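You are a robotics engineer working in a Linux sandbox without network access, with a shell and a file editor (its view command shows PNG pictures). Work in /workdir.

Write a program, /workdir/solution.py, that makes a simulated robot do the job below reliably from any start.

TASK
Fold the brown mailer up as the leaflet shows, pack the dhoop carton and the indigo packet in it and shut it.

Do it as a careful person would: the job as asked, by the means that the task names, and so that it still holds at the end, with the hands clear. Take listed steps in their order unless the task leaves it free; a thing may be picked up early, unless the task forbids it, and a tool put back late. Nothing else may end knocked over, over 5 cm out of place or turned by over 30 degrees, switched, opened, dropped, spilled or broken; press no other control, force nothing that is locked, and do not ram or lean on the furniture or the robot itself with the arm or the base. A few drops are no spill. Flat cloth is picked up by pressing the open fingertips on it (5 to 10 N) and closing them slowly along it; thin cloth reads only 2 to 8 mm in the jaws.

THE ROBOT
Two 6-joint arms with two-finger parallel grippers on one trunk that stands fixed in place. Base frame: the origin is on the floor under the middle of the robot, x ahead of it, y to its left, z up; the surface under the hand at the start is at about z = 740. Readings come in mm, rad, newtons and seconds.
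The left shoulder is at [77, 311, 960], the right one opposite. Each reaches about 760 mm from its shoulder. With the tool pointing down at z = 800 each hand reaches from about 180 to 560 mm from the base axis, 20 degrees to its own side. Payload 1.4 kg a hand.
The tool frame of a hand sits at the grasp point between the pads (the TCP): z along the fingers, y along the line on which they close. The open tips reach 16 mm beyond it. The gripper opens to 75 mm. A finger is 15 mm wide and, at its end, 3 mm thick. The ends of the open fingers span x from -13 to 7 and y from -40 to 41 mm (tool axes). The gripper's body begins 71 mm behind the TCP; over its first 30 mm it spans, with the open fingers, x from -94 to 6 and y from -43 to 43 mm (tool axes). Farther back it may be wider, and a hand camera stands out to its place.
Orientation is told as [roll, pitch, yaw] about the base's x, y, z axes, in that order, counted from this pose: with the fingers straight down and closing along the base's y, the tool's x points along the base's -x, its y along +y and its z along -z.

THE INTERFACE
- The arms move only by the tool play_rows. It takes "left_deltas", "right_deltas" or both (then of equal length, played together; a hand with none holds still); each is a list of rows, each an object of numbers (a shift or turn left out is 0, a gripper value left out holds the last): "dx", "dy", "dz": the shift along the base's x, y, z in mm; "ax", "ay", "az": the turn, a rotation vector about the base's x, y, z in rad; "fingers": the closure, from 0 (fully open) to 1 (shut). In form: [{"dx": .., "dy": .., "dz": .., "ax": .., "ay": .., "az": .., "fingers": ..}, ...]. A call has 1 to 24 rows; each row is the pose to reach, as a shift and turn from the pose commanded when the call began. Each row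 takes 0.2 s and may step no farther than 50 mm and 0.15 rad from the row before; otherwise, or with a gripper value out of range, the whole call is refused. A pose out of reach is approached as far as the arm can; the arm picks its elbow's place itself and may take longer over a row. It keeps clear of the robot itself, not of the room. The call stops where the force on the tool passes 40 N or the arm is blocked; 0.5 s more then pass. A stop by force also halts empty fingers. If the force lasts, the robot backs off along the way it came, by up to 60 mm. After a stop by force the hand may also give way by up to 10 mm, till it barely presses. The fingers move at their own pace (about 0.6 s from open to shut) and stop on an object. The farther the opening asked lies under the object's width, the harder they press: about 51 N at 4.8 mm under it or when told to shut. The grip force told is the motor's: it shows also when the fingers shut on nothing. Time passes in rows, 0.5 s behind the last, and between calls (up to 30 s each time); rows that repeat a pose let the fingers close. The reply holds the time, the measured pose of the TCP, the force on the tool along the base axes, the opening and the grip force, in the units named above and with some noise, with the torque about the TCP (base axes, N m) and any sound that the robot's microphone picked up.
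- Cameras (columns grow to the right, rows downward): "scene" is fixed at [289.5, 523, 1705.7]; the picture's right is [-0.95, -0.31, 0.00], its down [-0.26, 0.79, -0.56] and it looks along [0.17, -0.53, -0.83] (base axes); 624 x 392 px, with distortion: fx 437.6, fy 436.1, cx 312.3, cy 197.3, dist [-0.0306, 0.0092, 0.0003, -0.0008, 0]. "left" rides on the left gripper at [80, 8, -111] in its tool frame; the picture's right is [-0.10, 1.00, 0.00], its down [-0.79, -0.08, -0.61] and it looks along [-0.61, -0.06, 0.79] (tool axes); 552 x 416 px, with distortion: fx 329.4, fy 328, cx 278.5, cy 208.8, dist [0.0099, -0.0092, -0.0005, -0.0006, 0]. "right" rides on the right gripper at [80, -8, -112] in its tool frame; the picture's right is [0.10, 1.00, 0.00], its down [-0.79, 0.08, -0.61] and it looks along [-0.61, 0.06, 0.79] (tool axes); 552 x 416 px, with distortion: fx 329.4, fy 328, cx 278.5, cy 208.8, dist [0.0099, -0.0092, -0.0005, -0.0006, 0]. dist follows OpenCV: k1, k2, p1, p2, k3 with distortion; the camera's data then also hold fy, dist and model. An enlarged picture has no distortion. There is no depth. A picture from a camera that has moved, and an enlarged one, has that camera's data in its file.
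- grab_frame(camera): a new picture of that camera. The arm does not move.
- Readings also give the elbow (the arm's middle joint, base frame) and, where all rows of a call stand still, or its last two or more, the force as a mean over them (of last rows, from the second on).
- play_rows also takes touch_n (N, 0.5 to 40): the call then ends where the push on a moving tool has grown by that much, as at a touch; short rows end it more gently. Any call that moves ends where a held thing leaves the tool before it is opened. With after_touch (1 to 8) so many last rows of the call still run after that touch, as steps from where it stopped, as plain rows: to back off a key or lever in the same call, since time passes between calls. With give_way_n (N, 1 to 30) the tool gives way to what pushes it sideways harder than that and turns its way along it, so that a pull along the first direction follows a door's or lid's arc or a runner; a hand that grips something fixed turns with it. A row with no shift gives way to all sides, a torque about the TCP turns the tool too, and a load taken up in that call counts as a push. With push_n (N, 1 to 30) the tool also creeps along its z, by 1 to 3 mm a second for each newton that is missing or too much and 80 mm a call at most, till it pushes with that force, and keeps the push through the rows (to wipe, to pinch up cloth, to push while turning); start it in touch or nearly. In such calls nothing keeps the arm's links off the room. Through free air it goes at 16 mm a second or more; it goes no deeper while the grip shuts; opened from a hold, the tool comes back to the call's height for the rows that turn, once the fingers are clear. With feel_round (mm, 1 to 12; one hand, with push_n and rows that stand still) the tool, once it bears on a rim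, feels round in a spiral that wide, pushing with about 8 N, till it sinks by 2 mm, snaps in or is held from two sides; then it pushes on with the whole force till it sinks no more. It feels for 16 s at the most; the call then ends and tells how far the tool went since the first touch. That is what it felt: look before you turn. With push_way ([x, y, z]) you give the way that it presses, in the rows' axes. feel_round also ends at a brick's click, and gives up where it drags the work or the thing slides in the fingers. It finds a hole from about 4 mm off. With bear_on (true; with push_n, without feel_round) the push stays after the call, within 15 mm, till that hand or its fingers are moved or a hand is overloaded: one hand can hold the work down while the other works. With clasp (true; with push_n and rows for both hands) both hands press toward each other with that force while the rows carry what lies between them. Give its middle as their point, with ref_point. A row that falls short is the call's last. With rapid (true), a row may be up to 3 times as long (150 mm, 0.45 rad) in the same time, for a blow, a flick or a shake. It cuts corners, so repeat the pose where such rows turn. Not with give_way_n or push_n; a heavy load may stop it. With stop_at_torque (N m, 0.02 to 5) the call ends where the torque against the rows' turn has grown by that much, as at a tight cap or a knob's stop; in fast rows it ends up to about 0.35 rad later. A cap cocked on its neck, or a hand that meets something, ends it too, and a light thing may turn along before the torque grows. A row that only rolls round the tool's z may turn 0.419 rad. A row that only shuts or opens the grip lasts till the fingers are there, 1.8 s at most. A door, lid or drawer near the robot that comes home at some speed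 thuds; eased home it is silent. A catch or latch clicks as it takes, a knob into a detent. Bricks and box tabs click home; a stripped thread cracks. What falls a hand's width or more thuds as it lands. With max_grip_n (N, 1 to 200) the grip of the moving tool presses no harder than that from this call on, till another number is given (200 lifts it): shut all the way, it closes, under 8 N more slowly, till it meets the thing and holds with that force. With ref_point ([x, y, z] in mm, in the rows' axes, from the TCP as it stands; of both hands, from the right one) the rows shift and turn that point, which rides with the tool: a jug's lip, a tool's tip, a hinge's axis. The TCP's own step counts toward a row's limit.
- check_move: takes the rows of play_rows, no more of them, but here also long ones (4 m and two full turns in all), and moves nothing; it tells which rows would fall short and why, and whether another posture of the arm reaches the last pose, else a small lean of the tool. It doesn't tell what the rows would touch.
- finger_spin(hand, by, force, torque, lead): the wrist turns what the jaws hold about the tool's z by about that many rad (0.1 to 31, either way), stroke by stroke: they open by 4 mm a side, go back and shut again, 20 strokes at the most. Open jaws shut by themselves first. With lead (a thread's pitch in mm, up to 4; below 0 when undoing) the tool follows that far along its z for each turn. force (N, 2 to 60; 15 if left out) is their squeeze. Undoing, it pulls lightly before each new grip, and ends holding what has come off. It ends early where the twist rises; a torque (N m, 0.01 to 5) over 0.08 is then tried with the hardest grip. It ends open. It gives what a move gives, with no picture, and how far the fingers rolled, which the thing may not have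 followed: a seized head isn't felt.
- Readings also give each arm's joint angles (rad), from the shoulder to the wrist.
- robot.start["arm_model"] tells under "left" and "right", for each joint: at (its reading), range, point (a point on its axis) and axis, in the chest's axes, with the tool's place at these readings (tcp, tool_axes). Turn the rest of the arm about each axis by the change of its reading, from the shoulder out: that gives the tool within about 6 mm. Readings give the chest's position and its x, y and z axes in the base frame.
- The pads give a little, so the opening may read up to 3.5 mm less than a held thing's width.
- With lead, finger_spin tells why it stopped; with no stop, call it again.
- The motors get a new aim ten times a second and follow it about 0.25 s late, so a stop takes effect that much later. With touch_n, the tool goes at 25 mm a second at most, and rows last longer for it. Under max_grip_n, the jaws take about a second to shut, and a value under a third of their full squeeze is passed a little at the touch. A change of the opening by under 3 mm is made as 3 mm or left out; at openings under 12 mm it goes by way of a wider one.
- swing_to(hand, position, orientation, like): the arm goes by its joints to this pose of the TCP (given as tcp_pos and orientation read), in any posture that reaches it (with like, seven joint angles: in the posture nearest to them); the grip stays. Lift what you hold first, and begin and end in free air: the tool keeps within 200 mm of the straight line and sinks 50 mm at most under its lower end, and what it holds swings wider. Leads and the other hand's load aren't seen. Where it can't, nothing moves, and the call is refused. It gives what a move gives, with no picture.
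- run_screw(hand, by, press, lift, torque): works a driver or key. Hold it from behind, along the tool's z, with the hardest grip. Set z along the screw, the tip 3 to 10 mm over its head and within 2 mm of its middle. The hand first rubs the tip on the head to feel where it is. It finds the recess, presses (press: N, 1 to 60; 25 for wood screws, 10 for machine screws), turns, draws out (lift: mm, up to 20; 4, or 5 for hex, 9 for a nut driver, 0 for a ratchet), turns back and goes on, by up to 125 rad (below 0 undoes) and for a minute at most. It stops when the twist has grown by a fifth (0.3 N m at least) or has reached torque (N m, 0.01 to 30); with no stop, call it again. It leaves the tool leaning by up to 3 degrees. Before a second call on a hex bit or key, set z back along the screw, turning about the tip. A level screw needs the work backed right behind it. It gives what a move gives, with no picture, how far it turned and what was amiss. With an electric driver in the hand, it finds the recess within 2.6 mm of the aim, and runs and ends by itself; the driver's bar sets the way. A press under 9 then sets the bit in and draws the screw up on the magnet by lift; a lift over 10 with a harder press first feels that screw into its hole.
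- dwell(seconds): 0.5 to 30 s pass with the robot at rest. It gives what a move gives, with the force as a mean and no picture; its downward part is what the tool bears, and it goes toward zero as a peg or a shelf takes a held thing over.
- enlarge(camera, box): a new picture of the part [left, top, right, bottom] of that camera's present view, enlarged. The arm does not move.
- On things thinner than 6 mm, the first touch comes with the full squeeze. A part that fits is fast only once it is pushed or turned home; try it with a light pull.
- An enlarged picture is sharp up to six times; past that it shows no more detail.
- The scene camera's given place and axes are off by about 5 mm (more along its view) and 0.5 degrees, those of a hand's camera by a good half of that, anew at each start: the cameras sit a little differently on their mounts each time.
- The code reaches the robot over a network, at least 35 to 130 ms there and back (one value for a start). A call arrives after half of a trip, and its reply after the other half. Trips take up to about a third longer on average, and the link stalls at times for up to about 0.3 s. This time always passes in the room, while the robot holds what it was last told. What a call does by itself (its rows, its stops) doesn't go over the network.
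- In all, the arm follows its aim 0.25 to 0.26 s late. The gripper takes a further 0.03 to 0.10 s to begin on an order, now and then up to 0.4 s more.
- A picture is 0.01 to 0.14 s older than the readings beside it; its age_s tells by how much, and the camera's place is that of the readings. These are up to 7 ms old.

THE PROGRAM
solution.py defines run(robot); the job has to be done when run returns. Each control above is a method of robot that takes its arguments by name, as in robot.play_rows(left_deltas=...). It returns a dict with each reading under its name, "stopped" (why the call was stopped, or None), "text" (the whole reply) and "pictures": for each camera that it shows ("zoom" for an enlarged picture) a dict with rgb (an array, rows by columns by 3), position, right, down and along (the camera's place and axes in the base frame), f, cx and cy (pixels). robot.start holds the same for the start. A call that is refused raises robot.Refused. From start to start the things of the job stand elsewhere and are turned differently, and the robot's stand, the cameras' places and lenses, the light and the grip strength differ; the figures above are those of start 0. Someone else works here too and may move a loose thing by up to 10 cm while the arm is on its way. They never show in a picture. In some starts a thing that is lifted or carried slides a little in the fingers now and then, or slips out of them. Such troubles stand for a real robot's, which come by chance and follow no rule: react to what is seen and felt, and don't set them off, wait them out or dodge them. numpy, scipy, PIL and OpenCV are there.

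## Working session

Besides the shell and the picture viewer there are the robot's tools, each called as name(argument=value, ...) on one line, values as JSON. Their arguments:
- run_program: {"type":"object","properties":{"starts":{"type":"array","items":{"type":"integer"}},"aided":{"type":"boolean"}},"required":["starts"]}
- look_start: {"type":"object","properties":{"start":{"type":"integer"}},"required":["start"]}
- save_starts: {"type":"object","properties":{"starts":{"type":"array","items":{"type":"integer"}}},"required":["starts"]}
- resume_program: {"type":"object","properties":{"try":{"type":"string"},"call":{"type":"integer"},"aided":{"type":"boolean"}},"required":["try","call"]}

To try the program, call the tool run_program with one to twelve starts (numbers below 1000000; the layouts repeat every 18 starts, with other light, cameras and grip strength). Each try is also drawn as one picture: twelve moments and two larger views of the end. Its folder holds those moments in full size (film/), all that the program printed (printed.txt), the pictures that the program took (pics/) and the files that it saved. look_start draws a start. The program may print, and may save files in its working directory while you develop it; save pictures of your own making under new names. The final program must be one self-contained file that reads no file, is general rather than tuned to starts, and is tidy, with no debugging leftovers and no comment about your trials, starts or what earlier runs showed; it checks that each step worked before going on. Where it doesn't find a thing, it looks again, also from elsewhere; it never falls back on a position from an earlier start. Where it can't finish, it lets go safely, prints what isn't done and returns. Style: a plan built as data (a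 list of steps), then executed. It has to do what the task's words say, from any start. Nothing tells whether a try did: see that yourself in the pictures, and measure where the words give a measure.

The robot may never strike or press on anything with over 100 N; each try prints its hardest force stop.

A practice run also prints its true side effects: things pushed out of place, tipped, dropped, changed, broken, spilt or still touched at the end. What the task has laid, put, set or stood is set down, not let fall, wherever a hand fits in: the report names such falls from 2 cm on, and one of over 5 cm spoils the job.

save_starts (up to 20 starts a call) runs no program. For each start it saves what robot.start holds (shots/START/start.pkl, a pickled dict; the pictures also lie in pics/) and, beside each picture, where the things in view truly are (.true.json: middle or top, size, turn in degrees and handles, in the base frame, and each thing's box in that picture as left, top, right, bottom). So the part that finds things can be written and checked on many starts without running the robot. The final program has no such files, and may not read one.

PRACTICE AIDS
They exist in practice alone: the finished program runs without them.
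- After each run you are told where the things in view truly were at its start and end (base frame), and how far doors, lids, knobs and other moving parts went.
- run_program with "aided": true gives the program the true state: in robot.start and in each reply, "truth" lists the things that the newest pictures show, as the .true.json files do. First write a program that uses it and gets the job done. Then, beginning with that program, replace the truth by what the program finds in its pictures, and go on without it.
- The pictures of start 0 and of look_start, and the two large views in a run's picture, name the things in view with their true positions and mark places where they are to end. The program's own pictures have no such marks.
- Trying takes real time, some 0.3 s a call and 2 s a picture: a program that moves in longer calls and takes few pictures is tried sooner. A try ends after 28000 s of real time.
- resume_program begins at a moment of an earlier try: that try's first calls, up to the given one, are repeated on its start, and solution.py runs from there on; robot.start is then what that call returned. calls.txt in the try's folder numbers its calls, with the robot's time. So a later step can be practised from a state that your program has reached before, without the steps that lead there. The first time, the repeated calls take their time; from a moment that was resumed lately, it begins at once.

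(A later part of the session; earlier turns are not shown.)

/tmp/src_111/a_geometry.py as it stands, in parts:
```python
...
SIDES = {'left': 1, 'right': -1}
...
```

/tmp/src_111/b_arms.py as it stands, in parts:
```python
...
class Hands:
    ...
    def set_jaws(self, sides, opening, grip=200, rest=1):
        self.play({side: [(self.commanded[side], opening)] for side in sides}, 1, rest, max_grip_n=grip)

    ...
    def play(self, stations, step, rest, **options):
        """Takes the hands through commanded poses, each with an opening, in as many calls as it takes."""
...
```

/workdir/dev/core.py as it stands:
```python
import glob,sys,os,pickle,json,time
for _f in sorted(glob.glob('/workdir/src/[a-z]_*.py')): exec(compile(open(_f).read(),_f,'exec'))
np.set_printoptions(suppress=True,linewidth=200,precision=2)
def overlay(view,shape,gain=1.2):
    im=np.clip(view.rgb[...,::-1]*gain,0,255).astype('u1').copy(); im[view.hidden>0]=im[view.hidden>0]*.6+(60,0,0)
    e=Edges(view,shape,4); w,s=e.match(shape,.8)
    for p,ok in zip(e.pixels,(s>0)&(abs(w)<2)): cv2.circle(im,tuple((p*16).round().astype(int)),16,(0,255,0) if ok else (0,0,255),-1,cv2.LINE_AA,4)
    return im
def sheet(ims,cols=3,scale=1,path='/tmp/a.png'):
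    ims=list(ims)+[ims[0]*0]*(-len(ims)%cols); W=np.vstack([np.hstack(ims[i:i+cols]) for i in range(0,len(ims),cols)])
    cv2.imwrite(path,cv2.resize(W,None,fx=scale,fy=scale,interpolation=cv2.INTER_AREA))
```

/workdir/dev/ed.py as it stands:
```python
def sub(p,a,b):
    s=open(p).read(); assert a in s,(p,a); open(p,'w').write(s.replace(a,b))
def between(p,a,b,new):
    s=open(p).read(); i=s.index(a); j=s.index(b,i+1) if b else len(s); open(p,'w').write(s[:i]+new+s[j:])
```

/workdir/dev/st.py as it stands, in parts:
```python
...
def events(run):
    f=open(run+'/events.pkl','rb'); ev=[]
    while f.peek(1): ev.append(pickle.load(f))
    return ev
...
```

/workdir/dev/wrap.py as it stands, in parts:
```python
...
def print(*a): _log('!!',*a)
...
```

```bash
cd /workdir && wc -l src/*.py && ./ev 111_start41 226 245 | cut -c1-260
```

```text
  185 src/a_geometry.py
  337 src/b_arms.py
  269 src/c_vision.py
   68 src/d_calibration.py
   88 src/e_items.py
  145 src/f_job.py
   62 src/g_survey.py
  197 src/h_walls.py
  183 src/i_sides.py
  207 src/j_pack.py
  196 src/k_lid.py
  113 src/z_plan.py
 2050 total
227 t488.3 l [377,232,894] F[1,1,0] w52.1 g0 r [392,-89,756] F[-1,0,9] w2.1 g58 
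228 t490.4 l [381,190,791] F[5,2,-2] w52.1 g0 r [392,-89,756] F[-1,0,8] w2.1 g58 
229 t492.7 l [380,128,818] F[4,2,0] w51.8 g0 r [392,-89,756] F[-1,0,9] w2.1 g59 
230 t494.4 l [380,123,816] F[-1,5,7] w51.8 g0 r [392,-90,756] F[-1,0,9] w2.1 g58 
231 t495.8 l [380,123,815] F[0,7,11] w52.1 g1 r [392,-90,756] F[-1,0,9] w2.1 g58 
232 t497.0 l [380,122,813] F[-1,7,13] w52.1 g1 r [392,-90,756] F[-1,0,9] w2.1 g58 
233 t498.3 l [380,116,805] F[0,2,8] w52.5 g2 r [392,-89,756] F[-3,-1,11] w2.1 g58 
234 t499.5 l [381,116,797] F[0,-1,8] w52.5 g3 r [392,-89,756] F[-2,0,10] w2.1 g58 
235 t502.3 l [379,102,808] F[0,1,0] w52.1 g0 r [392,-89,756] F[0,-1,10] w2.1 g58 
236 t503.6 l [379,94,807] F[-1,2,1] w49.0 g1 r [392,-89,756] F[-1,0,10] w2.1 g58 
237 t505.0 l [380,89,799] F[-2,2,2] w39.5 g0 r [392,-90,756] F[-1,-1,9] w2.1 g58 
238 t506.2 l [380,88,792] F[-2,1,2] w32.9 g0 r [392,-90,756] F[0,0,9] w2.1 g58 
239 t508.0 l [380,88,788] F[0,1,4] w23.8 g1 r [392,-90,756] F[-1,-1,10] w2.1 g58 
240 t509.5 l [380,88,787] F[-2,4,7] w19.9 g33 r [392,-90,756] F[0,-1,10] w2.1 g58 
241 t510.7 l [379,86,779] F[-1,4,6] w21.3 g40 r [392,-90,756] F[-1,0,9] w2.1 g58 
242 t512.3 l [380,91,779] F[0,0,-2] w8.4 g58 r [394,-89,758] F[1,2,0] w2.1 g58 stopped in row 5 (right hand): the force on the tool passed 
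243 t513.4 l [380,91,779] F[0,0,0] w8.4 g58 r [394,-89,758] F[0,1,1] w2.1 g58 
244 t514.8 l [380,91,779] F[1,0,1] w24.5 g0 r [394,-89,758] F[2,1,0] w2.1 g58 
245 t517.6 l [364,92,945] F[0,0,-1] w24.5 g0 r [394,-89,758] F[0,1,0] w2.1 g58 
```

```bash
cd /workdir && cat src/i_sides.py
```

```text
# ---------------------------------------------------------------------------------------------------
# Steps: the side walls
# ---------------------------------------------------------------------------------------------------

UPRIGHT = 87.4


def at_ears(box, side, u, height, opening=None, down=0):
    """The aim that has a side's two ears between the fingers, which slant across the gap between them."""
    return over(box, (u, 91.5 * SIDES[side], height), hand_turn(side, 0, 27), opening, -down * Z, (0, 0, TIP))


def draw_ears_down(job, side, u, stroke):
    """Pinches a side's two ears lightly and draws them down till the fingertips stand on the floor."""
    hands, box = job.hands, job.box
    hands.travel({side: at_ears(box, side, 0, 110, 22)}, rest=0)
    hands.move({side: [at_ears(box, side, u, 70), at_ears(box, side, u, 18)]}, step=20, rest=0)
    hands.move({side: [at_ears(box, side, u, 5, 14, down=4)]}, step=5, rest=2)
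    floor = apply(hands.tool(side), TIP * Z)[2] - TABLE
    start = at_ears(box, side, u, floor + stroke)
    hands.move({side: [start.shifted(5 * Z), start]}, step=5, rest=2)
    hands.insist(side, start, within=1)
    hands.pinch_lightly(side)
    hands.move({side: [at_ears(box, side, u + 2, floor, down=9)]}, step=4, rest=3)
    job.note_hold(side)


def hold_walls_upright(job, side):
    """Leaning out, the front and back walls lift their ears into the way of a side wall's top;
    leaning in, they jam its inner wall. So one hand keeps them just short of upright, by two of their ears.
    The slanting fingers have the back ear by their tips; the nearer they are, the more they take the front ear."""
    hands, other, u, extra = job.hands, OTHER[side], 7, 0
    if not lies_at(job.box, placed(job, 385), 24):
        job.hold_flaps([side])
        keep_at(job, placed(job, 385))
    job.let_flaps_go(SIDES)
    for leeway in (2.3, 2.5, 2.8, 3.2, 3.6):
        job.look_over()
        resting = job.box
        hands.travel({other: lookout(other, apply(resting.ground, (10, 0, 30)), ahead=8)}, rest=0)
        draw_ears_down(job, side, u, np.clip(1.05 * (UPRIGHT - resting['back']) + extra, 3, 17))
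        job.look(resting.but(front=UPRIGHT, back=UPRIGHT), [other], **dict.fromkeys(('x', 'y', 'yaw', 'front', 'back'), 2))
        front, back = job.box['front'] - UPRIGHT, job.box['back'] - UPRIGHT
        if max(abs(front), abs(back)) < leeway:
            return hands.pinch([side])
        u += np.clip((front - back) / 2, -2, 2)
        if job.box['back'] > resting['back'] + 3:
            extra -= np.clip((front + 3 * back) / 4, -3, 3)
        lift_off(job, side)
    raise Trouble('the front and back walls do not stand upright')


def astride(box, side, u, height, ahead, opening, down=0):
    """The aim that has a side's double wall between the fingers."""
    return over(box, (u, EAR_V * SIDES[side], height), hand_turn(side, 0, ahead), opening, -down * Z, (0, 0, TIP))


def hold_wall(job, side):
    aim = astride(job.box, side, 10, 36, 30, AJAR)
    job.hands.travel({side: astride(job.box, side, 0, 110, 30, AJAR)})
    job.hands.move({side: [aim]}, step=25)
    job.hands.pinch([side], 6, 12, grip=30)
    job.note_hold(side)


def lift_off(job, side):
    """Lets go of what a hand holds from above."""
    job.holds.pop(side, None)
    job.hands.release(side, 24)
    here = job.hands.here(side)
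    job.hands.move({side: [here.shifted(rise * Z) for rise in (6, 100)]}, step=25)


def raise_outer_wall(job, side):
    """Pulls the outer wall up by the inner one, so that it keeps standing far enough to be pushed."""
    hands, sign = job.hands, SIDES[side]

    def by_flap(outer, inner, lift=0, inward=0, opening=0):
        """`inner` counts from the table; the forces act along the outer wall's normal and toward its crease."""
        force = (0, -sign * (lift * sin(outer) + inward * cos(outer)), lift * cos(outer) - inward * sin(outer))
        aim = by_side_flap(job.box.but(side, outer=outer), side, inner - outer, opening)
        return replace(aim, force=job.box.ground[:3, :3] @ force)

    job.hold_flaps([side])
    hands.move({side: [by_flap(*each) for each in ((4, 65, 0, 2), (10, 78, 0, 4), (25, 88, 1, 4), (45, 95, 1, 3),
                                                   (68, 100, 1.5, 2), (90, 105, 1.7, 4))]}, step=15)
    hands.wait(5)
    hands.move({side: [by_flap(70, 92, 0.7), by_flap(46, 78)]}, rest=0)
    del job.holds[side]
    hands.set_jaws([side], 52)
    hands.move({side: [by_flap(46, 78, opening=52).backed(55)]})
    job.look_over(job.box.but(side, outer=39, inner=34))


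def roll_inner_wall(job, side):
    """One finger stands the outer wall up, breaks the top crease over the ears and rolls the inner wall in.
    It ends with the double wall pinched."""
    hands, sign, box = job.hands, SIDES[side], job.box
    near = 6.5      # any farther from the inner wall's crease, the finger would fold that one instead

    def finger_on_inner(outer, top, inner, reach, lean, opening, force=0, slant=0, gap=0):
        """The tip of the inner finger on the inner wall, `reach` from its crease, pushing `slant` off downward."""
        point = box.but(side, outer=outer, top=top, inner=inner).point(f'{side}_inner', -8, sign * (INNER_V + reach), -gap)
        aim = over(box, Z, hand_turn(side, lean, 12), opening, force * vec(0, -sign * sin(slant), -cos(slant)),
                   (0, -sign * (opening / 2 + 1), TIP))
        return replace(aim, point=point)

    def play(path, step):
        hands.move({side: [finger_on_inner(*each) for each in path]}, step)

    def beside(out, height, lean=35):
        return over(box, (-8, out * sign, height), hand_turn(side, lean, 12), 52, contact=(0, 0, TIP))

    hands.travel({side: beside(220, 140, 30)})
    if box[f'{side}_top'] + box[f'{side}_inner'] > 65:      # rolled before: the outer finger stands it up
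        hands.move({side: [beside(165, 68), beside(120, 66), beside(82, 56)]}, step=12, rest=0)
    else:
        hands.move({side: [beside(220, 55), finger_on_inner(40, 0, 32, 9, 35, 52, gap=22),
                           finger_on_inner(42, 0, 32, near, 35, 52, gap=3)]}, step=25, rest=0)
        play([(60, 0, 29, near, 35, 52, 0.7, 90), (75, 0, 29, near, 35, 52, 1, 80), (88, 0, 30, near, 35, 52, 1.5, 70)], 12)
        for top, inner, *push in ((12, 60, 8, 35), (20, 60, 12, 30), (40, 55, 13, 25), (65, 50, 12, 18), (85, 45, 12, 12)):
            play([(90, top, inner, near, 35, 52, *push)], 6)
        play([(90, 60, 40, 10, 35, 52, 3, 35), (90, 55, 35, 20, 35, 52, 2, 40)], 6)
    play([(90, 55, 40, 30, 35, 50, 2, 30)], 6)
    for each in ((65, 55, 34, 28, 40), (80, 60, 38, 20, 32), (88, 70, 42, 12, 24), (90, 83, 44, 5, 17)):
        play([(90, *each, 2)], 6)
    for _ in range(4):      # the tabs graze the floor, and only a low, hard pinch gets them by
        hands.move({side: [astride(box, side, -8, 12, 12, hands.opening(side) + 4)]}, step=6)
        hands.set_jaws([side], 0, rest=4)
        if hands.opening(side) < 12:
            break
    hands.check_grip([side], 6, 12)
    job.box = box.but(side, outer=90, top=65, inner=115)
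    job.note_hold(side)


def press_tabs_home(job, side):
    """Pinched lightly, the double wall has its tabs over their slots, and the palm presses them in.
    The wall's top swings inward as it goes down, so the palm rolls along with it."""
    hands, box, sign = job.hands, job.box, SIDES[side]

    def press(height, down=0):
        aim = astride(box, side, 33, height, 45, None)
        aim.turn = about(box.ground[:3, 0], sign * max(0, down - 14) / 4) @ aim.turn
        force = box.ground[:3, :3] @ vec(0, -sign * max(0, down - 6) / 2, -down)
        hands.move({side: [aim.pushing(force, apply(box.ground, (-27, EAR_V * sign, 68)))]}, step=8, rest=2)

    hands.set_jaws([side], 17, rest=2)
    press(22)
    hands.set_jaws([side], 0, rest=4)
    hands.check_grip([side], 6, 12)
    hands.set_jaws([side], 0, grip=5, rest=4)
    with suppress(Trouble):
        for down in (8, 14, 18, 21, 24, 27, 30):
            press(19.5 - down / 4, down)
            if hands.force(side) > (27 if hands.clicks >= 2 else 33):
                break
    press(24)


def fold_side(job, side):
    hands, other = job.hands, OTHER[side]
    if other in job.latched:
        hold_wall(job, other)
        keep_at(job, placed(job, 385), 30)
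    else:
        hold_walls_upright(job, other)
    if job.box[f'{side}_outer'] < 28:
        raise_outer_wall(job, side)
    hands.clicks = 0
    roll_inner_wall(job, side)
    for _ in range(2):
        press_tabs_home(job, side)
        if hands.clicks >= 2:
            break
    else:
        raise Trouble('the tabs did not click home')
    job.latched.add(side)
    for hand in (other, side):
        lift_off(job, hand)
    job.look_over(job.box.but(side, top=90, inner=90))
```

```bash
cd /workdir && cat src/z_plan.py
```

```text
# ---------------------------------------------------------------------------------------------------
# The plan
# ---------------------------------------------------------------------------------------------------

ATTEMPTS = 3


@dataclass
class Step:
    name: str
    act: Callable
    done: Callable
    halfway: tuple = ()      # folds with which a failed attempt may leave the mailer


def folded(crease, least):
    return lambda job: job.box[crease] > least


def latched(side):
    return lambda job: side in job.latched


def rocked():
    return [dict(back=30)] + [dict(back=angle, pitch=angle) for angle in (24, 28, 32)]


def half_rolled(side):
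    return [dict(zip((f'{side}_outer', f'{side}_top', f'{side}_inner'), folds))
            for folds in ((40, 0, 34), (50, 35, 70), (50, 55, 40), (68, 35, 75), (88, 65, 112))]


def half_shut():
    return [dict(lid=lid, flap=flap, left_wing=103, right_wing=103)
            for lid, flap in ((-15, 0), (15, 0), (15, 60), (54, 0), (54, 60), (70, 100))]


def cleared(item):
    return lambda job: item in job.cleared


def packed(item):
    return lambda job: item in job.packed


PLAN = [
    Step('find the blank', calibrate, lambda job: job.room is not None),
    *(Step(f'see that the {item.name} is out of the way', partial(clear_the_way, item=item), cleared(item))
      for item in (DHOOP, INDIGO)),
    Step('raise the side flaps', raise_side_flaps, side_flaps_raised),
    Step('bring the blank to the work place', bring_to_place, at_work_place),
    Step('crease the back wall', crease_back_wall, folded('back', 20), rocked()),
    Step('fold up the front wall', fold_front_wall, folded('front', 72), rocked()),
    Step('fold up the back wall', fold_back_wall, folded('back', 72),
         [dict(back=30, lid=0), dict(back=30, lid=45), dict(back=55, lid=0)]),
    *(Step(f'fold in the {side} {wall} ear', partial(fold_ear, side=side, wall=wall), folded(f'{side}_{wall}_ear', 76))
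      for side in SIDES for wall in ('back', 'front')),
    *(Step(f'fold the {side} side wall', partial(fold_side, side=side), latched(side), half_rolled(side))
      for side in SIDES),
    Step('bring the mailer to the middle', bring_to_middle, in_the_middle),
    *(Step(f'pack the {item.name}', partial(pack, item=item), packed(item)) for item in (DHOOP, INDIGO)),
    Step('fold the wings', fold_wings, folded('right_wing', 90),
         [dict(lid=-20, left_wing=left, right_wing=right) for left, right in ((0, 0), (103, 0), (103, 103))]),
    Step('shut the lid', shut_lid, folded('lid', 85), half_shut()),
]


def let_go(job):
    """Sets down what is carried. Then each hand, a holding one last, is eased, opened and drawn back and up."""
    hands, holding = job.hands, list(job.holds)
    job.holds.clear()
    with suppress(*job.mishaps):
        put_back(job)
    for side in [side for side in SIDES if side not in holding] + holding[::-1]:
        with suppress(*job.mishaps):
            hands.release(side, min(WIDEST, max(hands.opening(side) + 8, 24)))
        for _ in range(2):
            here = hands.here(side)
            if here.point[2] < TABLE + 165:
                with suppress(*job.mishaps):
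                    hands.move({side: [here.backed(70), here.backed(70).shifted(100 * Z)]}, step=20)


def take_stock(job, step):
    let_go(job)
    if job.room is not None:
        box = job.box.but(pitch=0)
        job.look_over(box, others=[box.but(**folds) for folds in step.halfway], x=25, y=25, yaw=10,
                      **dict.fromkeys(CREASES, 20))


def carry_out(job, step):
    for job.attempt in range(ATTEMPTS):
        try:
            if job.attempt:
                take_stock(job, step)
            if not step.done(job):
                step.act(job)
            if step.done(job):
                return True
            print(f'{step.name}: it did not work')
        except job.mishaps as trouble:
            print(f'{step.name}: {trouble}')
    return False


def run(robot):
    job = Job(robot)
    for index, step in enumerate(PLAN):
        if not carry_out(job, step):
            let_go(job)
            print('Not done:', '; '.join(each.name for each in PLAN[index:]))
            break
```

```bash
cd /workdir && cat src/b_arms.py
```

```text
# ---------------------------------------------------------------------------------------------------
# The arms
# ---------------------------------------------------------------------------------------------------

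DOWN = np.diag([-1.0, 1.0, -1.0])
WIDEST = 75.0
TIP = 16.0
LINK_RADIUS = 36.0
PALM, CAMERA, GAZE = vec(6, 0, -63.5), vec(80, 0, -111), vec(-0.44, 0, 0.9)      # in the tool frame
JOINTS = [0, 1, 3, 4, 5, 6]
JOINT_STIFFNESS = vec(70, 80, 80, 11, 9, 5)          # N m per rad
SHELF_FRONT, SHELF_TOP = 164.0, 862.0                # the plate that the shoulders stand on
SHOULDER_RADIUS = 68.0
FINGER_SECTIONS = [(TIP, -6, 2), (0, -21, 6), (-20, -39, 14), (-40, -60, 25), (-56, -94, 30)]  # z, least x, depth


def hand_turn(side, lean=0, ahead=0, spin=0):
    """Fingers down, then spun, leant to the hand's own side, and pointed ahead."""
    sign = SIDES[side]
    return about(Y, -ahead) @ about(X, -sign * lean) @ about(Z, sign * spin) @ DOWN


def pointing(along, across):
    """The tool's turn with its z along one direction and its x toward another."""
    z = vec(*along) / np.linalg.norm(along)
    x = vec(*across) - z * (z @ across)
    x /= np.linalg.norm(x)
    return np.column_stack([x, np.cross(z, x), z])


def lookout(side, target, distance=340, lean=30, ahead=-10, spin=0):
    """The aim from which a hand's camera sees `target` well clear of the open fingers."""
    return Aim(target, hand_turn(side, lean, ahead, spin), WIDEST, contact=CAMERA + distance * GAZE)


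def hand_parts(opening):
    """Corner points of the fingers' pieces, the palm, the motor and the camera, in the tool frame."""
    gap = opening / 2
    sections = [corners((x, 6), (gap, gap + depth), (z,)) for z, x, depth in FINGER_SECTIONS]
    fingers = [np.vstack(pair) * (1, sign, 1) for pair in zip(sections, sections[1:]) for sign in (1, -1)]
    return fingers + [corners((-94, 6), (-45, 45), (-88, -58)), corners((-94, 6), (-gap - 30, gap + 30), (-68, -56)),
                      corners((-76, -13), (-31, 31), (-200, -88)), corners((-13, 93), (-20, 20), (-130, -106))]


@dataclass
class Aim:
    """A hand's goal: its `contact` point (tool frame) at `point`, pushing there with `force`."""
    point: np.ndarray
    turn: np.ndarray
    opening: float = None
    force: tuple = (0, 0, 0)
    contact: tuple = (0, 0, 0)

    @property
    def pose(self):
        return pose(self.turn, self.point - self.turn @ self.contact)

    def shifted(self, shift):
        return replace(self, point=self.point + shift)

    def backed(self, distance):
        return self.shifted(-distance * self.turn[:, 2])

    def pushing(self, force, at):
        """The same pose, with a force that acts at the point `at`."""
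        return replace(self, point=at, force=force, contact=apply(np.linalg.inv(self.pose), at))


class Arm:
    """Kinematics of one arm. A posture is the true joint angles: the readings plus `offsets`."""

    def __init__(self, side, start):
        model = start['arm_model'][side]
        chest = pose(np.array(start['chest axes']).T, start['chest position'])
        self.home = np.array(model['at'])[JOINTS]
        self.low, self.high = np.array(model['range'])[JOINTS].T
        self.points = apply(chest, model['point'])[JOINTS]
        self.axes = np.array(model['axis'])[JOINTS] @ chest[:3, :3].T
        self.axes /= np.linalg.norm(self.axes, axis=1, keepdims=True)
        self.tool = chest @ pose(Rotation.from_matrix(np.array(model['tool_axes']).T).as_matrix(), model['tcp'])
        self.offsets, self.base = np.zeros(6), np.eye(4)

    @cached_property
    def usual(self):
        return self.posture_for(Aim(vec(400, self.points[0, 1], TABLE + 190), DOWN))[0]

    def calibrated(self, offsets, miss):
        """The arm with errors in its joints' readings. In its usual posture they turn the hand,
        but displace it only by the small `miss`."""
        arm = copy(self)
        drift = difference(self.forward(self.usual + offsets), self.forward(self.usual))[:3]
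        arm.offsets, arm.base = offsets, pose(point=miss - drift)
        arm.low, arm.high = self.low + offsets.clip(min=0), self.high + offsets.clip(max=0)
        return arm

    def chain(self, posture):
        """The tool's pose, and a point and the direction of each joint's axis."""
        moved, points, axes = self.base, [], []
        for point, axis, angle in zip(self.points, self.axes, posture - self.home):
            points.append(apply(moved, point))
            axes.append(moved[:3, :3] @ axis)
            moved = moved @ swing(rotation(axis * angle), point)
        return moved @ self.tool, np.array(points), np.array(axes)

    def forward(self, posture):
        return self.chain(posture)[0]

    def jacobian(self, posture, point):
        _, points, axes = self.chain(posture)
        return np.vstack([np.cross(axes, point - points).T, axes.T])

    def inverse(self, target, posture, overrun=0):
        """The posture nearest to `target` that is found from a given one, and what it misses by.
        Where a joint is at its end, the tool's turn gives way more than its place."""
        weights, low, high = vec(1, 1, 1, 100, 100, 100), self.low - overrun, self.high + overrun
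        for _ in range(60):
            reached = self.forward(posture)
            error = difference(target, reached) * weights
            slope = self.jacobian(posture, reached[:3, 3]) * weights[:, None]
            slope *= np.where(error @ slope > 0, posture < high, posture > low)
            step = np.linalg.solve(slope.T @ slope + 25 * np.eye(6), slope.T @ error)
            if np.abs(step).max() < 5e-5:
                break
            posture = np.clip(posture + step * min(1, 0.4 / np.abs(step).max()), low, high)
        return posture, np.linalg.norm(error)

    def posture_read(self, tool, joints):
        """The posture in which the tool's pose and the joints read as given."""
        return self.inverse(self.base @ tool, joints, overrun=0.3)[0] + self.offsets

    def posture_for(self, aim):
        x, y, _ = aim.pose[:3, 3] - self.points[0]
        for roll in (0, -1.5, 1.5):
            posture, miss = self.inverse(aim.pose, vec(np.arctan2(y, x), 0.5, 1.5, 1, 1.57, roll))
            if miss < 1:
                break
        return posture, miss

    def forearm(self, posture):
        """Points along the middle of the links from the elbow to the wrist."""
        tool, joints, _ = self.chain(posture)
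        wrist = apply(tool, (-45, 0, -166))
        return np.array([joints[2], joints[3], wrist + 1.5 * (joints[4] - wrist), wrist])

    def room(self, aim):
        """How easily an aim is taken: the least of its margins to the joints' ends, the shelf and the shoulder."""
        posture, miss = self.posture_for(aim)
        if miss > 1:
            return -miss - 30
        hand = apply(aim.pose, np.vstack(hand_parts(WIDEST)))
        x, _, z = np.vstack([hand, self.forearm(posture) - LINK_RADIUS]).T
        return min(np.degrees(np.minimum(posture - self.low, self.high - posture)).min(),
                   np.maximum(x - SHELF_FRONT, z - SHELF_TOP).min() / 2,
                   (np.linalg.norm((hand - self.points[0])[:, :2], axis=1).min() - SHOULDER_RADIUS) / 2)

    def easiest(self, choices, aims):
        """The first choice whose aims are all easy to take, or else the least hard one."""
        rooms = []
        for choice in choices:
            rooms.append(min(map(self.room, aims(choice))))
            if rooms[-1] > 7:
                break
        return choices[np.argmax(rooms)]

    def command(self, posture, aim):
        """The pose to ask for: the soft joints must be aimed beyond the posture to give the force."""
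        torques = self.jacobian(posture, aim.point)[:3].T @ aim.force / 1000
        return np.linalg.inv(self.base) @ self.forward(posture + torques / JOINT_STIFFNESS - self.offsets)


class Hands:
    """Plays aims on the robot and keeps its last readings."""

    def __init__(self, robot):
        self.robot = robot
        self.arms = {side: Arm(side, robot.start) for side in SIDES}
        self.readings = robot.start
        self.commanded = {side: arm.tool for side, arm in self.arms.items()}
        self.unsure = set()
        self.clicks = 0

    def read_pose(self, side):
        turn = Rotation.from_euler('xyz', self.readings[f'{side}_orientation']).as_matrix() @ DOWN
        return pose(turn, self.readings[f'{side}_tcp_pos'])

    def joints(self, side):
        return np.array(self.readings[f'{side}_joint angles'])[JOINTS]

    def posture(self, side):
        return self.arms[side].posture_read(self.read_pose(side), self.joints(side))

    def tool(self, side):
        """Where the tool truly is."""
        return self.arms[side].forward(self.posture(side))

    def here(self, side, opening=None):
        tool = self.tool(side)
        return Aim(tool[:3, 3], tool[:3, :3], opening)

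    def opening(self, side):
        return self.readings[f'{side}_width']

    def force(self, side):
        return np.linalg.norm(self.readings[f'{side}_ft_force'])

    def parts(self, side):
        """Corner points of the pieces of a hand and of its forearm, in the base frame."""
        tool = self.tool(side)
        ends = self.arms[side].forearm(self.posture(side))[:, None] + LINK_RADIUS * corners(*[(-1, 1)] * 3)
        return ([apply(tool, part) for part in hand_parts(self.opening(side))]
                + [np.vstack(pair) for pair in zip(ends, ends[1:])])

    def wait(self, seconds):
        self.take(self.robot.dwell(seconds=seconds))

    def take(self, reply):
        self.readings = reply
        self.clicks += sum(line.count('click') for line in reply['text'].splitlines() if line.startswith('heard'))
        return reply

    def set_jaws(self, sides, opening, grip=200, rest=1):
        self.play({side: [(self.commanded[side], opening)] for side in sides}, 1, rest, max_grip_n=grip)

    def release(self, side, opening):
        """Takes the push off a hand, so that it doesn't jump, and opens it."""
        self.move({side: [self.here(side)]}, step=10)
        self.set_jaws([side], opening, rest=2)

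    def pinch(self, sides, least=1.0, most=4.5, grip=200):
        """Shuts the jaws and makes sure that something of the right thickness is between them."""
        self.set_jaws(sides, 0, grip, rest=1 if grip > 50 else 8)
        self.check_grip(sides, least, most)

    def pinch_lightly(self, side):
        """Thin card is first met with the full squeeze, which doesn't always ease off again."""
        for _ in range(5):
            self.set_jaws([side], 0, grip=4, rest=14)
            self.check_grip([side])
            if self.readings[f'{side}_grip_force'] < 10:
                break
            self.set_jaws([side], 14, rest=2)

    def check_grip(self, sides, least=1.0, most=4.5):
        for side in sides:
            if not least < self.opening(side) < most:
                raise Trouble(f'the {side} hand holds {self.opening(side)} mm')

    def move(self, paths, step=40, rest=1, **options):
        """Takes each hand straight from aim to aim, `step` mm a row, and rests at the last."""
        stations = {}
        for side, aims in paths.items():
            arm, posture = self.arms[side], self.posture(side)
            stations[side] = []
            for aim in aims:
                source = arm.forward(posture)
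                twist = difference(aim.pose, source)
                for share in np.linspace(0, 1, 2 + int(np.linalg.norm(twist[3:]) / 0.3))[1:]:
                    posture, _ = arm.inverse(nudged(source, twist * share), posture)
                stations[side].append((arm.command(posture, aim), aim.opening))
        self.play(stations, step, rest, **options)

    def insist(self, side, aim, axes=(1, 1, 1), within=2):
        """Aims on by what the hand still misses along some axes, to get through a resistance of unknown size."""
        for _ in range(4):
            miss = difference(aim.pose, self.tool(side)) * (*axes, 0, 0, 0)
            if np.linalg.norm(miss) > within:
                self.play({side: [(nudged(self.commanded[side], miss), None)]}, 4, 2)

    def travel(self, aims, rest=2):
        """Takes each hand to one aim through free air, joint by joint."""
        stations = {}
        for side, aim in aims.items():
            arm = self.arms[side]
            way = np.linspace(self.posture(side), arm.posture_for(aim)[0], 5)[1:]
            stations[side] = [(arm.command(posture, aim), aim.opening) for posture in way]
        self.play(stations, 45, rest)
        for side in self.unsure & set(aims):
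            self.unsure.remove(side)
            self.commanded[side] = self.read_pose(side)
            self.play({side: stations[side][-1:]}, 45, rest)

    def play(self, stations, step, rest, **options):
        """Takes the hands through commanded poses, each with an opening, in as many calls as it takes."""
        for _ in range(25):
            rows = {side: path + path[-1:] * rest for side, path in self.rows_through(stations, step).items()}
            done = self.play_once({side: path[:24] for side, path in rows.items()}, options)
            stations, step, rest = {side: path[done:] for side, path in rows.items()}, 45, 0
            if not all(stations.values()):
                return
        raise Trouble('the hands do not get on')

    def rows_through(self, stations, step):
        rows = {side: [(self.commanded[side], None)] for side in stations}
        for goals in zip(*stations.values()):
            twists = [difference(goal, rows[side][-1][0]) for side, (goal, _) in zip(stations, goals)]
            count = 1 + int(max(max(np.linalg.norm(t[:3]) / step, np.linalg.norm(t[3:]) / 0.13) for t in twists))
            for side, twist, (_, opening) in zip(stations, twists, goals):
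                source = rows[side][-1][0]
                rows[side] += [(nudged(source, twist * (k + 1) / count), opening) for k in range(count)]
        return {side: path[1:] for side, path in rows.items()}

    def play_once(self, rows, options):
        """Makes one call and keeps track of the commanded poses. Returns the number of rows that are done with."""
        leads = {side: difference(self.commanded[side], self.read_pose(side)) for side in rows}
        deltas = {f'{side}_deltas': [self.row(side, *goal) for goal in path] for side, path in rows.items()}
        reply = self.take(self.robot.play_rows(**deltas, **options))
        if reply['stopped']:
            self.commanded = {side: self.read_pose(side) for side in SIDES}
            self.unsure.clear()
            if 'left the tool' not in reply['stopped']:
                raise Trouble(reply['stopped'])
            return int(re.search(r'row (\d+)', reply['stopped'])[1]) - 1
        short = re.findall(r'(left|right) hand out of reach.*?row (\d+)(.*?)short by ([\d.]+) mm and ([\d.]+)', reply['text'])
        done = int(short[0][1]) if short else max(map(len, rows.values()))
        before = self.commanded | {side: path[done - 2][0] for side, path in rows.items() if done > 1}
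        self.commanded |= {side: path[done - 1][0] for side, path in rows.items()}
        for side, _, reason, distance, angle in short:
            self.unsure.add(side)
            if 'would meet' in reason:      # the arm has stopped on its way
                back = difference(before[side], self.commanded[side])
                length = np.linalg.norm(back[:3]) + 100 * np.linalg.norm(back[3:]) + 1e-6
                share = min(1, (float(distance) + 100 * float(angle)) / length)
                self.commanded[side] = nudged(self.commanded[side], back * share)
            else:
                self.commanded[side] = nudged(self.read_pose(side), leads.get(side, np.zeros(6)))
        for side, _, _, distance, _ in short:
            if float(distance) > 20:
                raise Trouble(f'the {side} hand could not get to its aim')
        return done

    def row(self, side, goal, opening):
        row = dict(zip(('dx', 'dy', 'dz', 'ax', 'ay', 'az'), difference(goal, self.commanded[side]).tolist()))
        if opening is not None:
            row['fingers'] = float(np.clip(1 - opening / WIDEST, 0, 1))
        return row
```

```bash
cd /workdir && cat src/f_job.py src/g_survey.py
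```

```text
# ---------------------------------------------------------------------------------------------------
# What the steps share
# ---------------------------------------------------------------------------------------------------

CAMERA_DOUBT = (1, 1, 1, 0.004, 0.004, 0.004)
AJAR = 36          # the opening with which a panel is met and left
FLAP_REST, FLAP_HELD = 34, 66


def over(box, point, turn, opening=None, force=(0, 0, 0), contact=(0, 0, 0)):
    """An aim that is given in the mailer's level frame."""
    axes = box.ground[:3, :3]
    return Aim(apply(box.ground, point), axes @ turn, opening, axes @ force, contact)


def by_faces(box, panel, spot, along, across, opening=0, down=0):
    """The aim that has a panel between the pads. The spot and the directions are those on the flat blank."""
    return Aim(box.point(panel, *spot), box.axes(panel) @ pointing((*along, 0), (*across, 0)), opening, -down * Z)


def by_side_flap(box, side, angle, opening=0, down=0, tilt=5):
    """The aim that has a side's inner wall between the pads, folded by `angle` from the outer wall."""
    sign = SIDES[side]
    return by_faces(box.but(side, top=0, inner=angle), f'{side}_inner', (0, sign * (INNER_V + 42)),
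                    (sin(tilt), -sign * cos(tilt)), (-1, 0), opening, down)


def way_to_flap(box, side, tilt):
    """Five aims: steep open jaws come in along a side flap, then shut as they lift it."""
    angle, flap = box[f'{side}_top'] + box[f'{side}_inner'], f'{side}_inner'
    meeting = replace(by_side_flap(box, side, 58, AJAR + 2, tilt=tilt),
                      point=by_side_flap(box, side, max(36, angle + 3)).point)
    outside = meeting.point + 50 * SIDES[side] * box.axes(flap)[:, 1]
    return [replace(meeting, point=outside + 25 * box.axes('floor')[:, 2]), replace(meeting, point=outside), meeting,
            by_side_flap(box, side, 58, tilt=tilt), by_side_flap(box, side, FLAP_HELD, down=2, tilt=tilt)]


class Eyes:
    """Turns the hand cameras' pictures into views."""

    def __init__(self, robot, hands):
        self.robot, self.hands = robot, hands
        self.told = {side: np.linalg.inv(arm.tool) @ camera_pose(robot.start['pictures'][side])
                     for side, arm in hands.arms.items()}
        self.mounts = dict(self.told)

    def view(self, side):
        picture = self.robot.grab_frame(camera=side)['pictures'][side]
        arm = self.hands.arms[side]
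        posture = arm.posture_read(camera_pose(picture) @ np.linalg.inv(self.told[side]), self.hands.joints(side))
        view = View(picture, arm.forward(posture) @ self.mounts[side],
                    self.hands.parts(side)[:-3] + self.hands.parts(OTHER[side]))
        view.joints = posture - arm.offsets
        return view


class Job:
    """What is known about the things, and the acts that several steps use."""

    def __init__(self, robot):
        self.hands = Hands(robot)
        self.eyes = Eyes(robot, self.hands)
        self.mishaps = Trouble, robot.Refused, ValueError      # the last from a fit that breaks down
        self.box = Shape.flat(x=400)
        self.room = None     # the least and the greatest x of the blank as found: so much of the table is free
        self.lane = None     # the y at which the mailer is folded
        self.holds = {}      # for each hand that holds the mailer, its pose in the frame of the floor
        self.latched = set()
        self.items = {}      # where each item was seen last
        self.cleared = set()     # the items that were seen to be out of the way
        self.load = None     # the item that is being carried, with the hand and the grasp
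        self.packed = []
        self.attempt = 0     # how often the present step has been tried before

    def look(self, expected=None, sides=SIDES, others=(), **doubts):
        """Fits the mailer to new pictures from where the hands are. `others` are further shapes that it may have."""
        expected = expected or self.box
        views = [self.eyes.view(side) for side in sides]
        doubts = dict(x=10, y=10, yaw=4) | {name: 8 for name in CREASES if expected[name]} | doubts
        fits = [self.fit(views, shape, shape, doubts) for shape in (expected, *others)]
        if all(fit.quality < 0.6 for fit in fits):
            doubts |= dict(x=100, y=100, yaw=30)
            fits.append(self.fit(views, scan_table(views, expected, 120), expected, doubts))
        fit = max(fits, key=lambda each: each.quality)
        if fit.quality < 0.4:
            raise Trouble('the mailer is not to be made out')
        self.box = fit.shape
        return fit

    @staticmethod
    def fit(views, start, expected, doubts):
        shape, _ = search_shape(views, start, expected, doubts, (16, 8, 4, 2))
        return fit_edges([copy(view) for view in views], shape, expected, doubts, CAMERA_DOUBT)

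    def look_over(self, expected=None, **options):
        """Takes the free hands up to where they see all of the mailer, and looks."""
        self.box = expected or self.box
        middle = apply(self.box.ground, (10, 0, 30))
        self.hands.travel({side: lookout(side, middle) for side in SIDES if side not in self.holds})
        return self.look(**options)

    def held(self, box, side, down=0):
        """The aim of a holding hand that has the mailer's floor where `box` has it."""
        tool = box.frame('floor') @ self.holds[side]
        return Aim(tool[:3, 3], tool[:3, :3], 0, -down * Z)

    def note_hold(self, side):
        self.holds[side] = np.linalg.inv(self.box.frame('floor')) @ self.hands.tool(side)

    def hold_flaps(self, sides, tilt=None):
        """Grips side flaps by their faces, which holds the whole mailer."""
        box, ways = self.box, {}
        for side in [side for side in sides if side not in self.holds]:
            tilts = [tilt] if tilt else (5, -10, 20, -20, 30, -30, 40)
            way = partial(way_to_flap, box, side)
            ways[side] = way(self.hands.arms[side].easiest(tilts, way))
        if not ways:
            return
        self.hands.travel({side: way[0] for side, way in ways.items()})
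        self.hands.move({side: way[1:3] for side, way in ways.items()}, step=25)
        self.hands.move({side: way[3:] for side, way in ways.items()}, step=8, rest=3)
        self.hands.check_grip(ways)
        for side, way in ways.items():
            self.holds[side] = np.linalg.inv(box.frame('floor')) @ way[-1].pose
            self.box = self.box.but(side, top=0, inner=FLAP_HELD)

    def let_flaps_go(self, sides):
        ways = {}
        for side in [side for side in sides if side in self.holds]:
            tilt = np.degrees(np.arcsin(self.holds.pop(side)[0, 2]))
            self.box = self.box.but(side, inner=FLAP_REST)
            ways[side] = way_to_flap(self.box, side, tilt)[::-1]
        if ways:
            self.hands.move({side: way[2:3] for side, way in ways.items()}, step=8)
            self.hands.move({side: way[3:] for side, way in ways.items()}, step=25, rest=0)

    def carry(self, shapes, down=0, step=40):
        """Takes the mailer through the given places with the hands that hold it."""
        openings = {side: self.hands.opening(side) for side in self.holds}
        self.hands.move({side: [self.held(box, side, down) for box in shapes] for side in self.holds}, step)
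        for side, opening in openings.items():
            self.hands.check_grip([side], opening / 2, opening + 3)
        self.box = shapes[-1]


# ---------------------------------------------------------------------------------------------------
# Steps: finding the blank
# ---------------------------------------------------------------------------------------------------

def sight_blank(job, side, blank):
    """Looks at the flat blank with one camera, whose pose may be far off. None if it doesn't show well."""
    view = job.eyes.view(side)
    for reach in (0, 200):
        start = scan_table([view], blank, reach) if reach else blank
        shape, _ = search_shape([view], start, start, dict(x=30, y=30, yaw=8), (16, 8, 4, 2))
        fitted = copy(view)
        fit = fit_edges([fitted], shape, shape, {}, (30, 30, 30, 0.1, 0.1, 0.1))
        if fit.quality > 0.7 and fit.seen.sum() > 60:
            return Sighting(side, view.joints, fitted, shape, fit.information)
    return None


def varied_lookouts(arm, side, blank, count):
    """Easy lookouts on the blank whose postures differ as much as can be."""
    far = blank.outline()[:, 0].max()
    choices = []
    for lean, ahead, spin in product((0, 25, 50), (-20, 5, 30), (-70, -25, 20, 65, 110)):
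        aim = lookout(side, blank.point('floor', 20, 40 * SIDES[side]), 300, lean, ahead, spin)
        x, _, z = apply(aim.pose, np.vstack(hand_parts(WIDEST))).T
        if z.min() > TABLE + 75 and x.max() < far - 30 and arm.room(aim) > 12:
            choices.append((aim, arm.posture_for(aim)[0]))
    chosen = choices[:1]
    while len(chosen) < min(count, len(choices)):
        chosen.append(max(choices, key=lambda a: min(np.linalg.norm(a[1] - b[1]) for b in chosen)))
    return [aim for aim, _ in sorted(chosen, key=lambda choice: choice[1][5])]


def stand_by(side):
    return Aim(vec(330, 400 * SIDES[side], TABLE + 210), hand_turn(side), WIDEST)


def calibrate(job):
    """Finds the blank, and from many views of it the true angles of the joints and places of the cameras."""
    hands, blank, sightings = job.hands, job.box, []
    for side in SIDES:
        for y in (0, 150, -150):
            hands.travel({side: lookout(side, vec(blank['x'], blank['y'] + y, TABLE), 400),
                          OTHER[side]: stand_by(OTHER[side])})
            if sighting := sight_blank(job, side, blank):
                break
        else:
            raise Trouble('the blank is not to be seen')
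        blank = sighting.blank
        sightings.append(sighting)
        for aim in varied_lookouts(hands.arms[side], side, blank, 8):
            hands.travel({side: aim}, rest=3)
            sightings += filter(None, [sight_blank(job, side, blank)])
        hands.travel({side: stand_by(side)})
    arms, mounts, job.box, errors = solve_calibration(hands.arms, job.eyes.told, sightings)
    agreeing = [each.side for each, error in zip(sightings, errors) if error < 7]
    if min(map(agreeing.count, SIDES)) < 6 or len(agreeing) < len(sightings) - 2:
        raise Trouble('the views of the blank do not agree')
    hands.arms, job.eyes.mounts = arms, mounts
    x = job.box.outline()[:, 0]
    job.room, job.lane = (x.min(), x.max()), min(0, job.box['y'] / 2)
```

```bash
cd /workdir && cat ev; ./ev 111_start41 240 275 | cut -c1-330; python3 - <<'E'
import sys; sys.path.insert(0,'dev')
from st import *
ev=events('runs/111_start41')
print(type(ev), len(ev))
E
```

```text
#!/usr/bin/env python3
"""./ev run from to side : recorded readings"""
import sys,glob,pickle,types,numpy as np
d=glob.glob('/workdir/runs/'+sys.argv[1]+'*')[-1]; f=open(d+'/events.pkl','rb'); a,b=int(sys.argv[2]),int(sys.argv[3])
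while f.peek(1):
    c,k,v=pickle.load(f)
    if a<=c<=b and isinstance(v,dict):
        print(c,'t%.1f'%v['clock'],*[f"{h[0]} {np.round(v[h+'_tcp_pos']).astype(int).tolist()} F{np.round(v[h+'_ft_force']).astype(int).tolist()} w{v[h+'_width']} g{v[h+'_grip_force']:.0f}".replace(', ',',') for h in sys.argv[4:] or('left','right')],(v['stopped'] or '')[:60])
240 t509.5 l [380,88,787] F[-2,4,7] w19.9 g33 r [392,-90,756] F[0,-1,10] w2.1 g58 
241 t510.7 l [379,86,779] F[-1,4,6] w21.3 g40 r [392,-90,756] F[-1,0,9] w2.1 g58 
242 t512.3 l [380,91,779] F[0,0,-2] w8.4 g58 r [394,-89,758] F[1,2,0] w2.1 g58 stopped in row 5 (right hand): the force on the tool passed 
243 t513.4 l [380,91,779] F[0,0,0] w8.4 g58 r [394,-89,758] F[0,1,1] w2.1 g58 
244 t514.8 l [380,91,779] F[1,0,1] w24.5 g0 r [394,-89,758] F[2,1,0] w2.1 g58 
245 t517.6 l [364,92,945] F[0,0,-1] w24.5 g0 r [394,-89,758] F[0,1,0] w2.1 g58 
246 t518.6 l [364,92,945] F[1,-1,-1] w24.5 g0 r [394,-89,758] F[-1,0,0] w2.1 g58 
247 t520.2 l [364,92,945] F[0,0,-1] w24.5 g0 r [393,-89,758] F[-1,-1,0] w24.1 g0 
248 t523.0 l [364,91,945] F[0,0,-2] w24.5 g0 r [359,-91,917] F[1,0,-1] w24.1 g0 
249 t525.7 l [360,101,950] F[0,0,1] w74.9 g0 r [359,-94,953] F[-1,1,1] w74.5 g0 
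252 t532.8 l [362,101,950] F[-3,1,-1] w74.9 g0 r [363,-96,952] F[-2,-1,-1] w74.5 g0 
255 t535.2 l [311,102,928] F[2,-1,3] w74.9 g0 r [363,-96,952] F[-1,0,-1] w74.5 g0 
256 t537.5 l [310,102,928] F[2,1,0] w74.9 g0 r [385,-92,859] F[-3,-2,-1] w22.0 g0 
257 t539.4 l [310,102,928] F[2,0,1] w74.9 g0 r [394,-87,770] F[-1,0,2] w22.0 g0 
258 t541.6 l [310,102,928] F[1,-1,0] w74.9 g0 r [387,-91,757] F[-2,-1,7] w14.0 g0 
259 t544.0 l [310,102,928] F[1,0,1] w74.9 g0 r [391,-89,758] F[1,0,1] w14.3 g0 
260 t545.2 l [310,102,928] F[2,0,0] w74.9 g0 r [394,-89,759] F[0,0,2] w14.3 g0 
261 t549.5 l [310,102,928] F[1,0,0] w74.9 g0 r [394,-89,759] F[-2,-1,0] w2.8 g6 
262 t553.1 l [309,102,928] F[1,0,0] w74.9 g0 r [392,-89,756] F[-1,0,11] w2.8 g7 
264 t554.5 l [309,102,928] F[2,0,0] w74.9 g0 r [392,-89,756] F[0,-1,11] w2.1 g58 
265 t556.3 l [389,233,894] F[-2,-1,1] w52.1 g0 r [392,-89,756] F[0,0,11] w2.1 g58 
266 t560.1 l [384,94,812] F[-1,1,0] w52.1 g0 r [392,-89,756] F[1,1,11] w2.1 g58 
267 t561.4 l [386,92,806] F[-1,2,0] w49.0 g0 r [392,-89,756] F[0,0,11] w2.1 g58 
268 t562.8 l [384,90,794] F[-3,1,0] w39.9 g0 r [392,-89,756] F[1,-1,11] w2.1 g58 
269 t564.0 l [383,88,785] F[-2,0,0] w31.8 g0 r [392,-89,756] F[1,0,11] w2.1 g58 
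270 t565.2 l [383,88,781] F[-1,1,1] w24.1 g0 r [392,-89,756] F[0,0,11] w2.1 g58 
271 t566.2 l [382,91,778] F[-5,3,1] w17.8 g0 r [392,-89,756] F[-1,0,12] w2.1 g58 
272 t567.4 l [384,90,769] F[0,0,-1] w22.0 g0 r [392,-89,756] F[0,0,12] w2.1 g58 
273 t568.3 l [385,92,769] F[-2,2,-1] w8.4 g58 r [394,-88,758] F[1,1,0] w2.1 g58 stopped in row 1 (right hand): the force on the tool passed 
274 t569.3 l [385,92,769] F[0,0,0] w8.4 g58 r [394,-88,758] F[0,1,0] w2.1 g58 
275 t570.8 l [385,92,769] F[1,0,-1] w24.5 g0 r [394,-88,758] F[-1,0,1] w2.1 g58 
<class 'list'> 328
```

```bash
cd /workdir && python3 - <<'E'
import sys; sys.path.insert(0,'dev')
from ed import *
sub('src/b_arms.py','''    def set_jaws(self, sides, opening, grip=200, rest=1):
        self.play({side: [(self.commanded[side], opening)] for side in sides}, 1, rest, max_grip_n=grip)
''','''    def set_jaws(self, sides, opening, grip=200, rest=1):
        """The jerk of the jaws on the card can count as a knock, which takes the push off both hands.
        It is then put on again, once."""
        poses = dict(self.commanded)
        work_jaws = partial(self.play, {side: [(poses[side], opening)] for side in sides}, 45, rest, max_grip_n=grip)
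        try:
            work_jaws()
        except Trouble:
            self.play({side: [(poses[side], None)] for side in SIDES}, 4, 2)
            work_jaws()
''')
sub('src/i_sides.py','(2.3, 2.5, 2.8, 3.2, 3.6):','(2.3, 2.5, 2.8, 3.2, 3.6 + job.attempt):')
E
grep -n "PALM" src/*.py; grep -i "hardest" runs/111_start41/*.txt | head; ./b "runs/111_start41:fold the left side wall@240"
```

```text
src/b_arms.py:9:PALM, CAMERA, GAZE = vec(6, 0, -63.5), vec(80, 0, -111), vec(-0.44, 0, 0.9)      # in the tool frame
resume runs/111_start41 240 fold the left side wall
```

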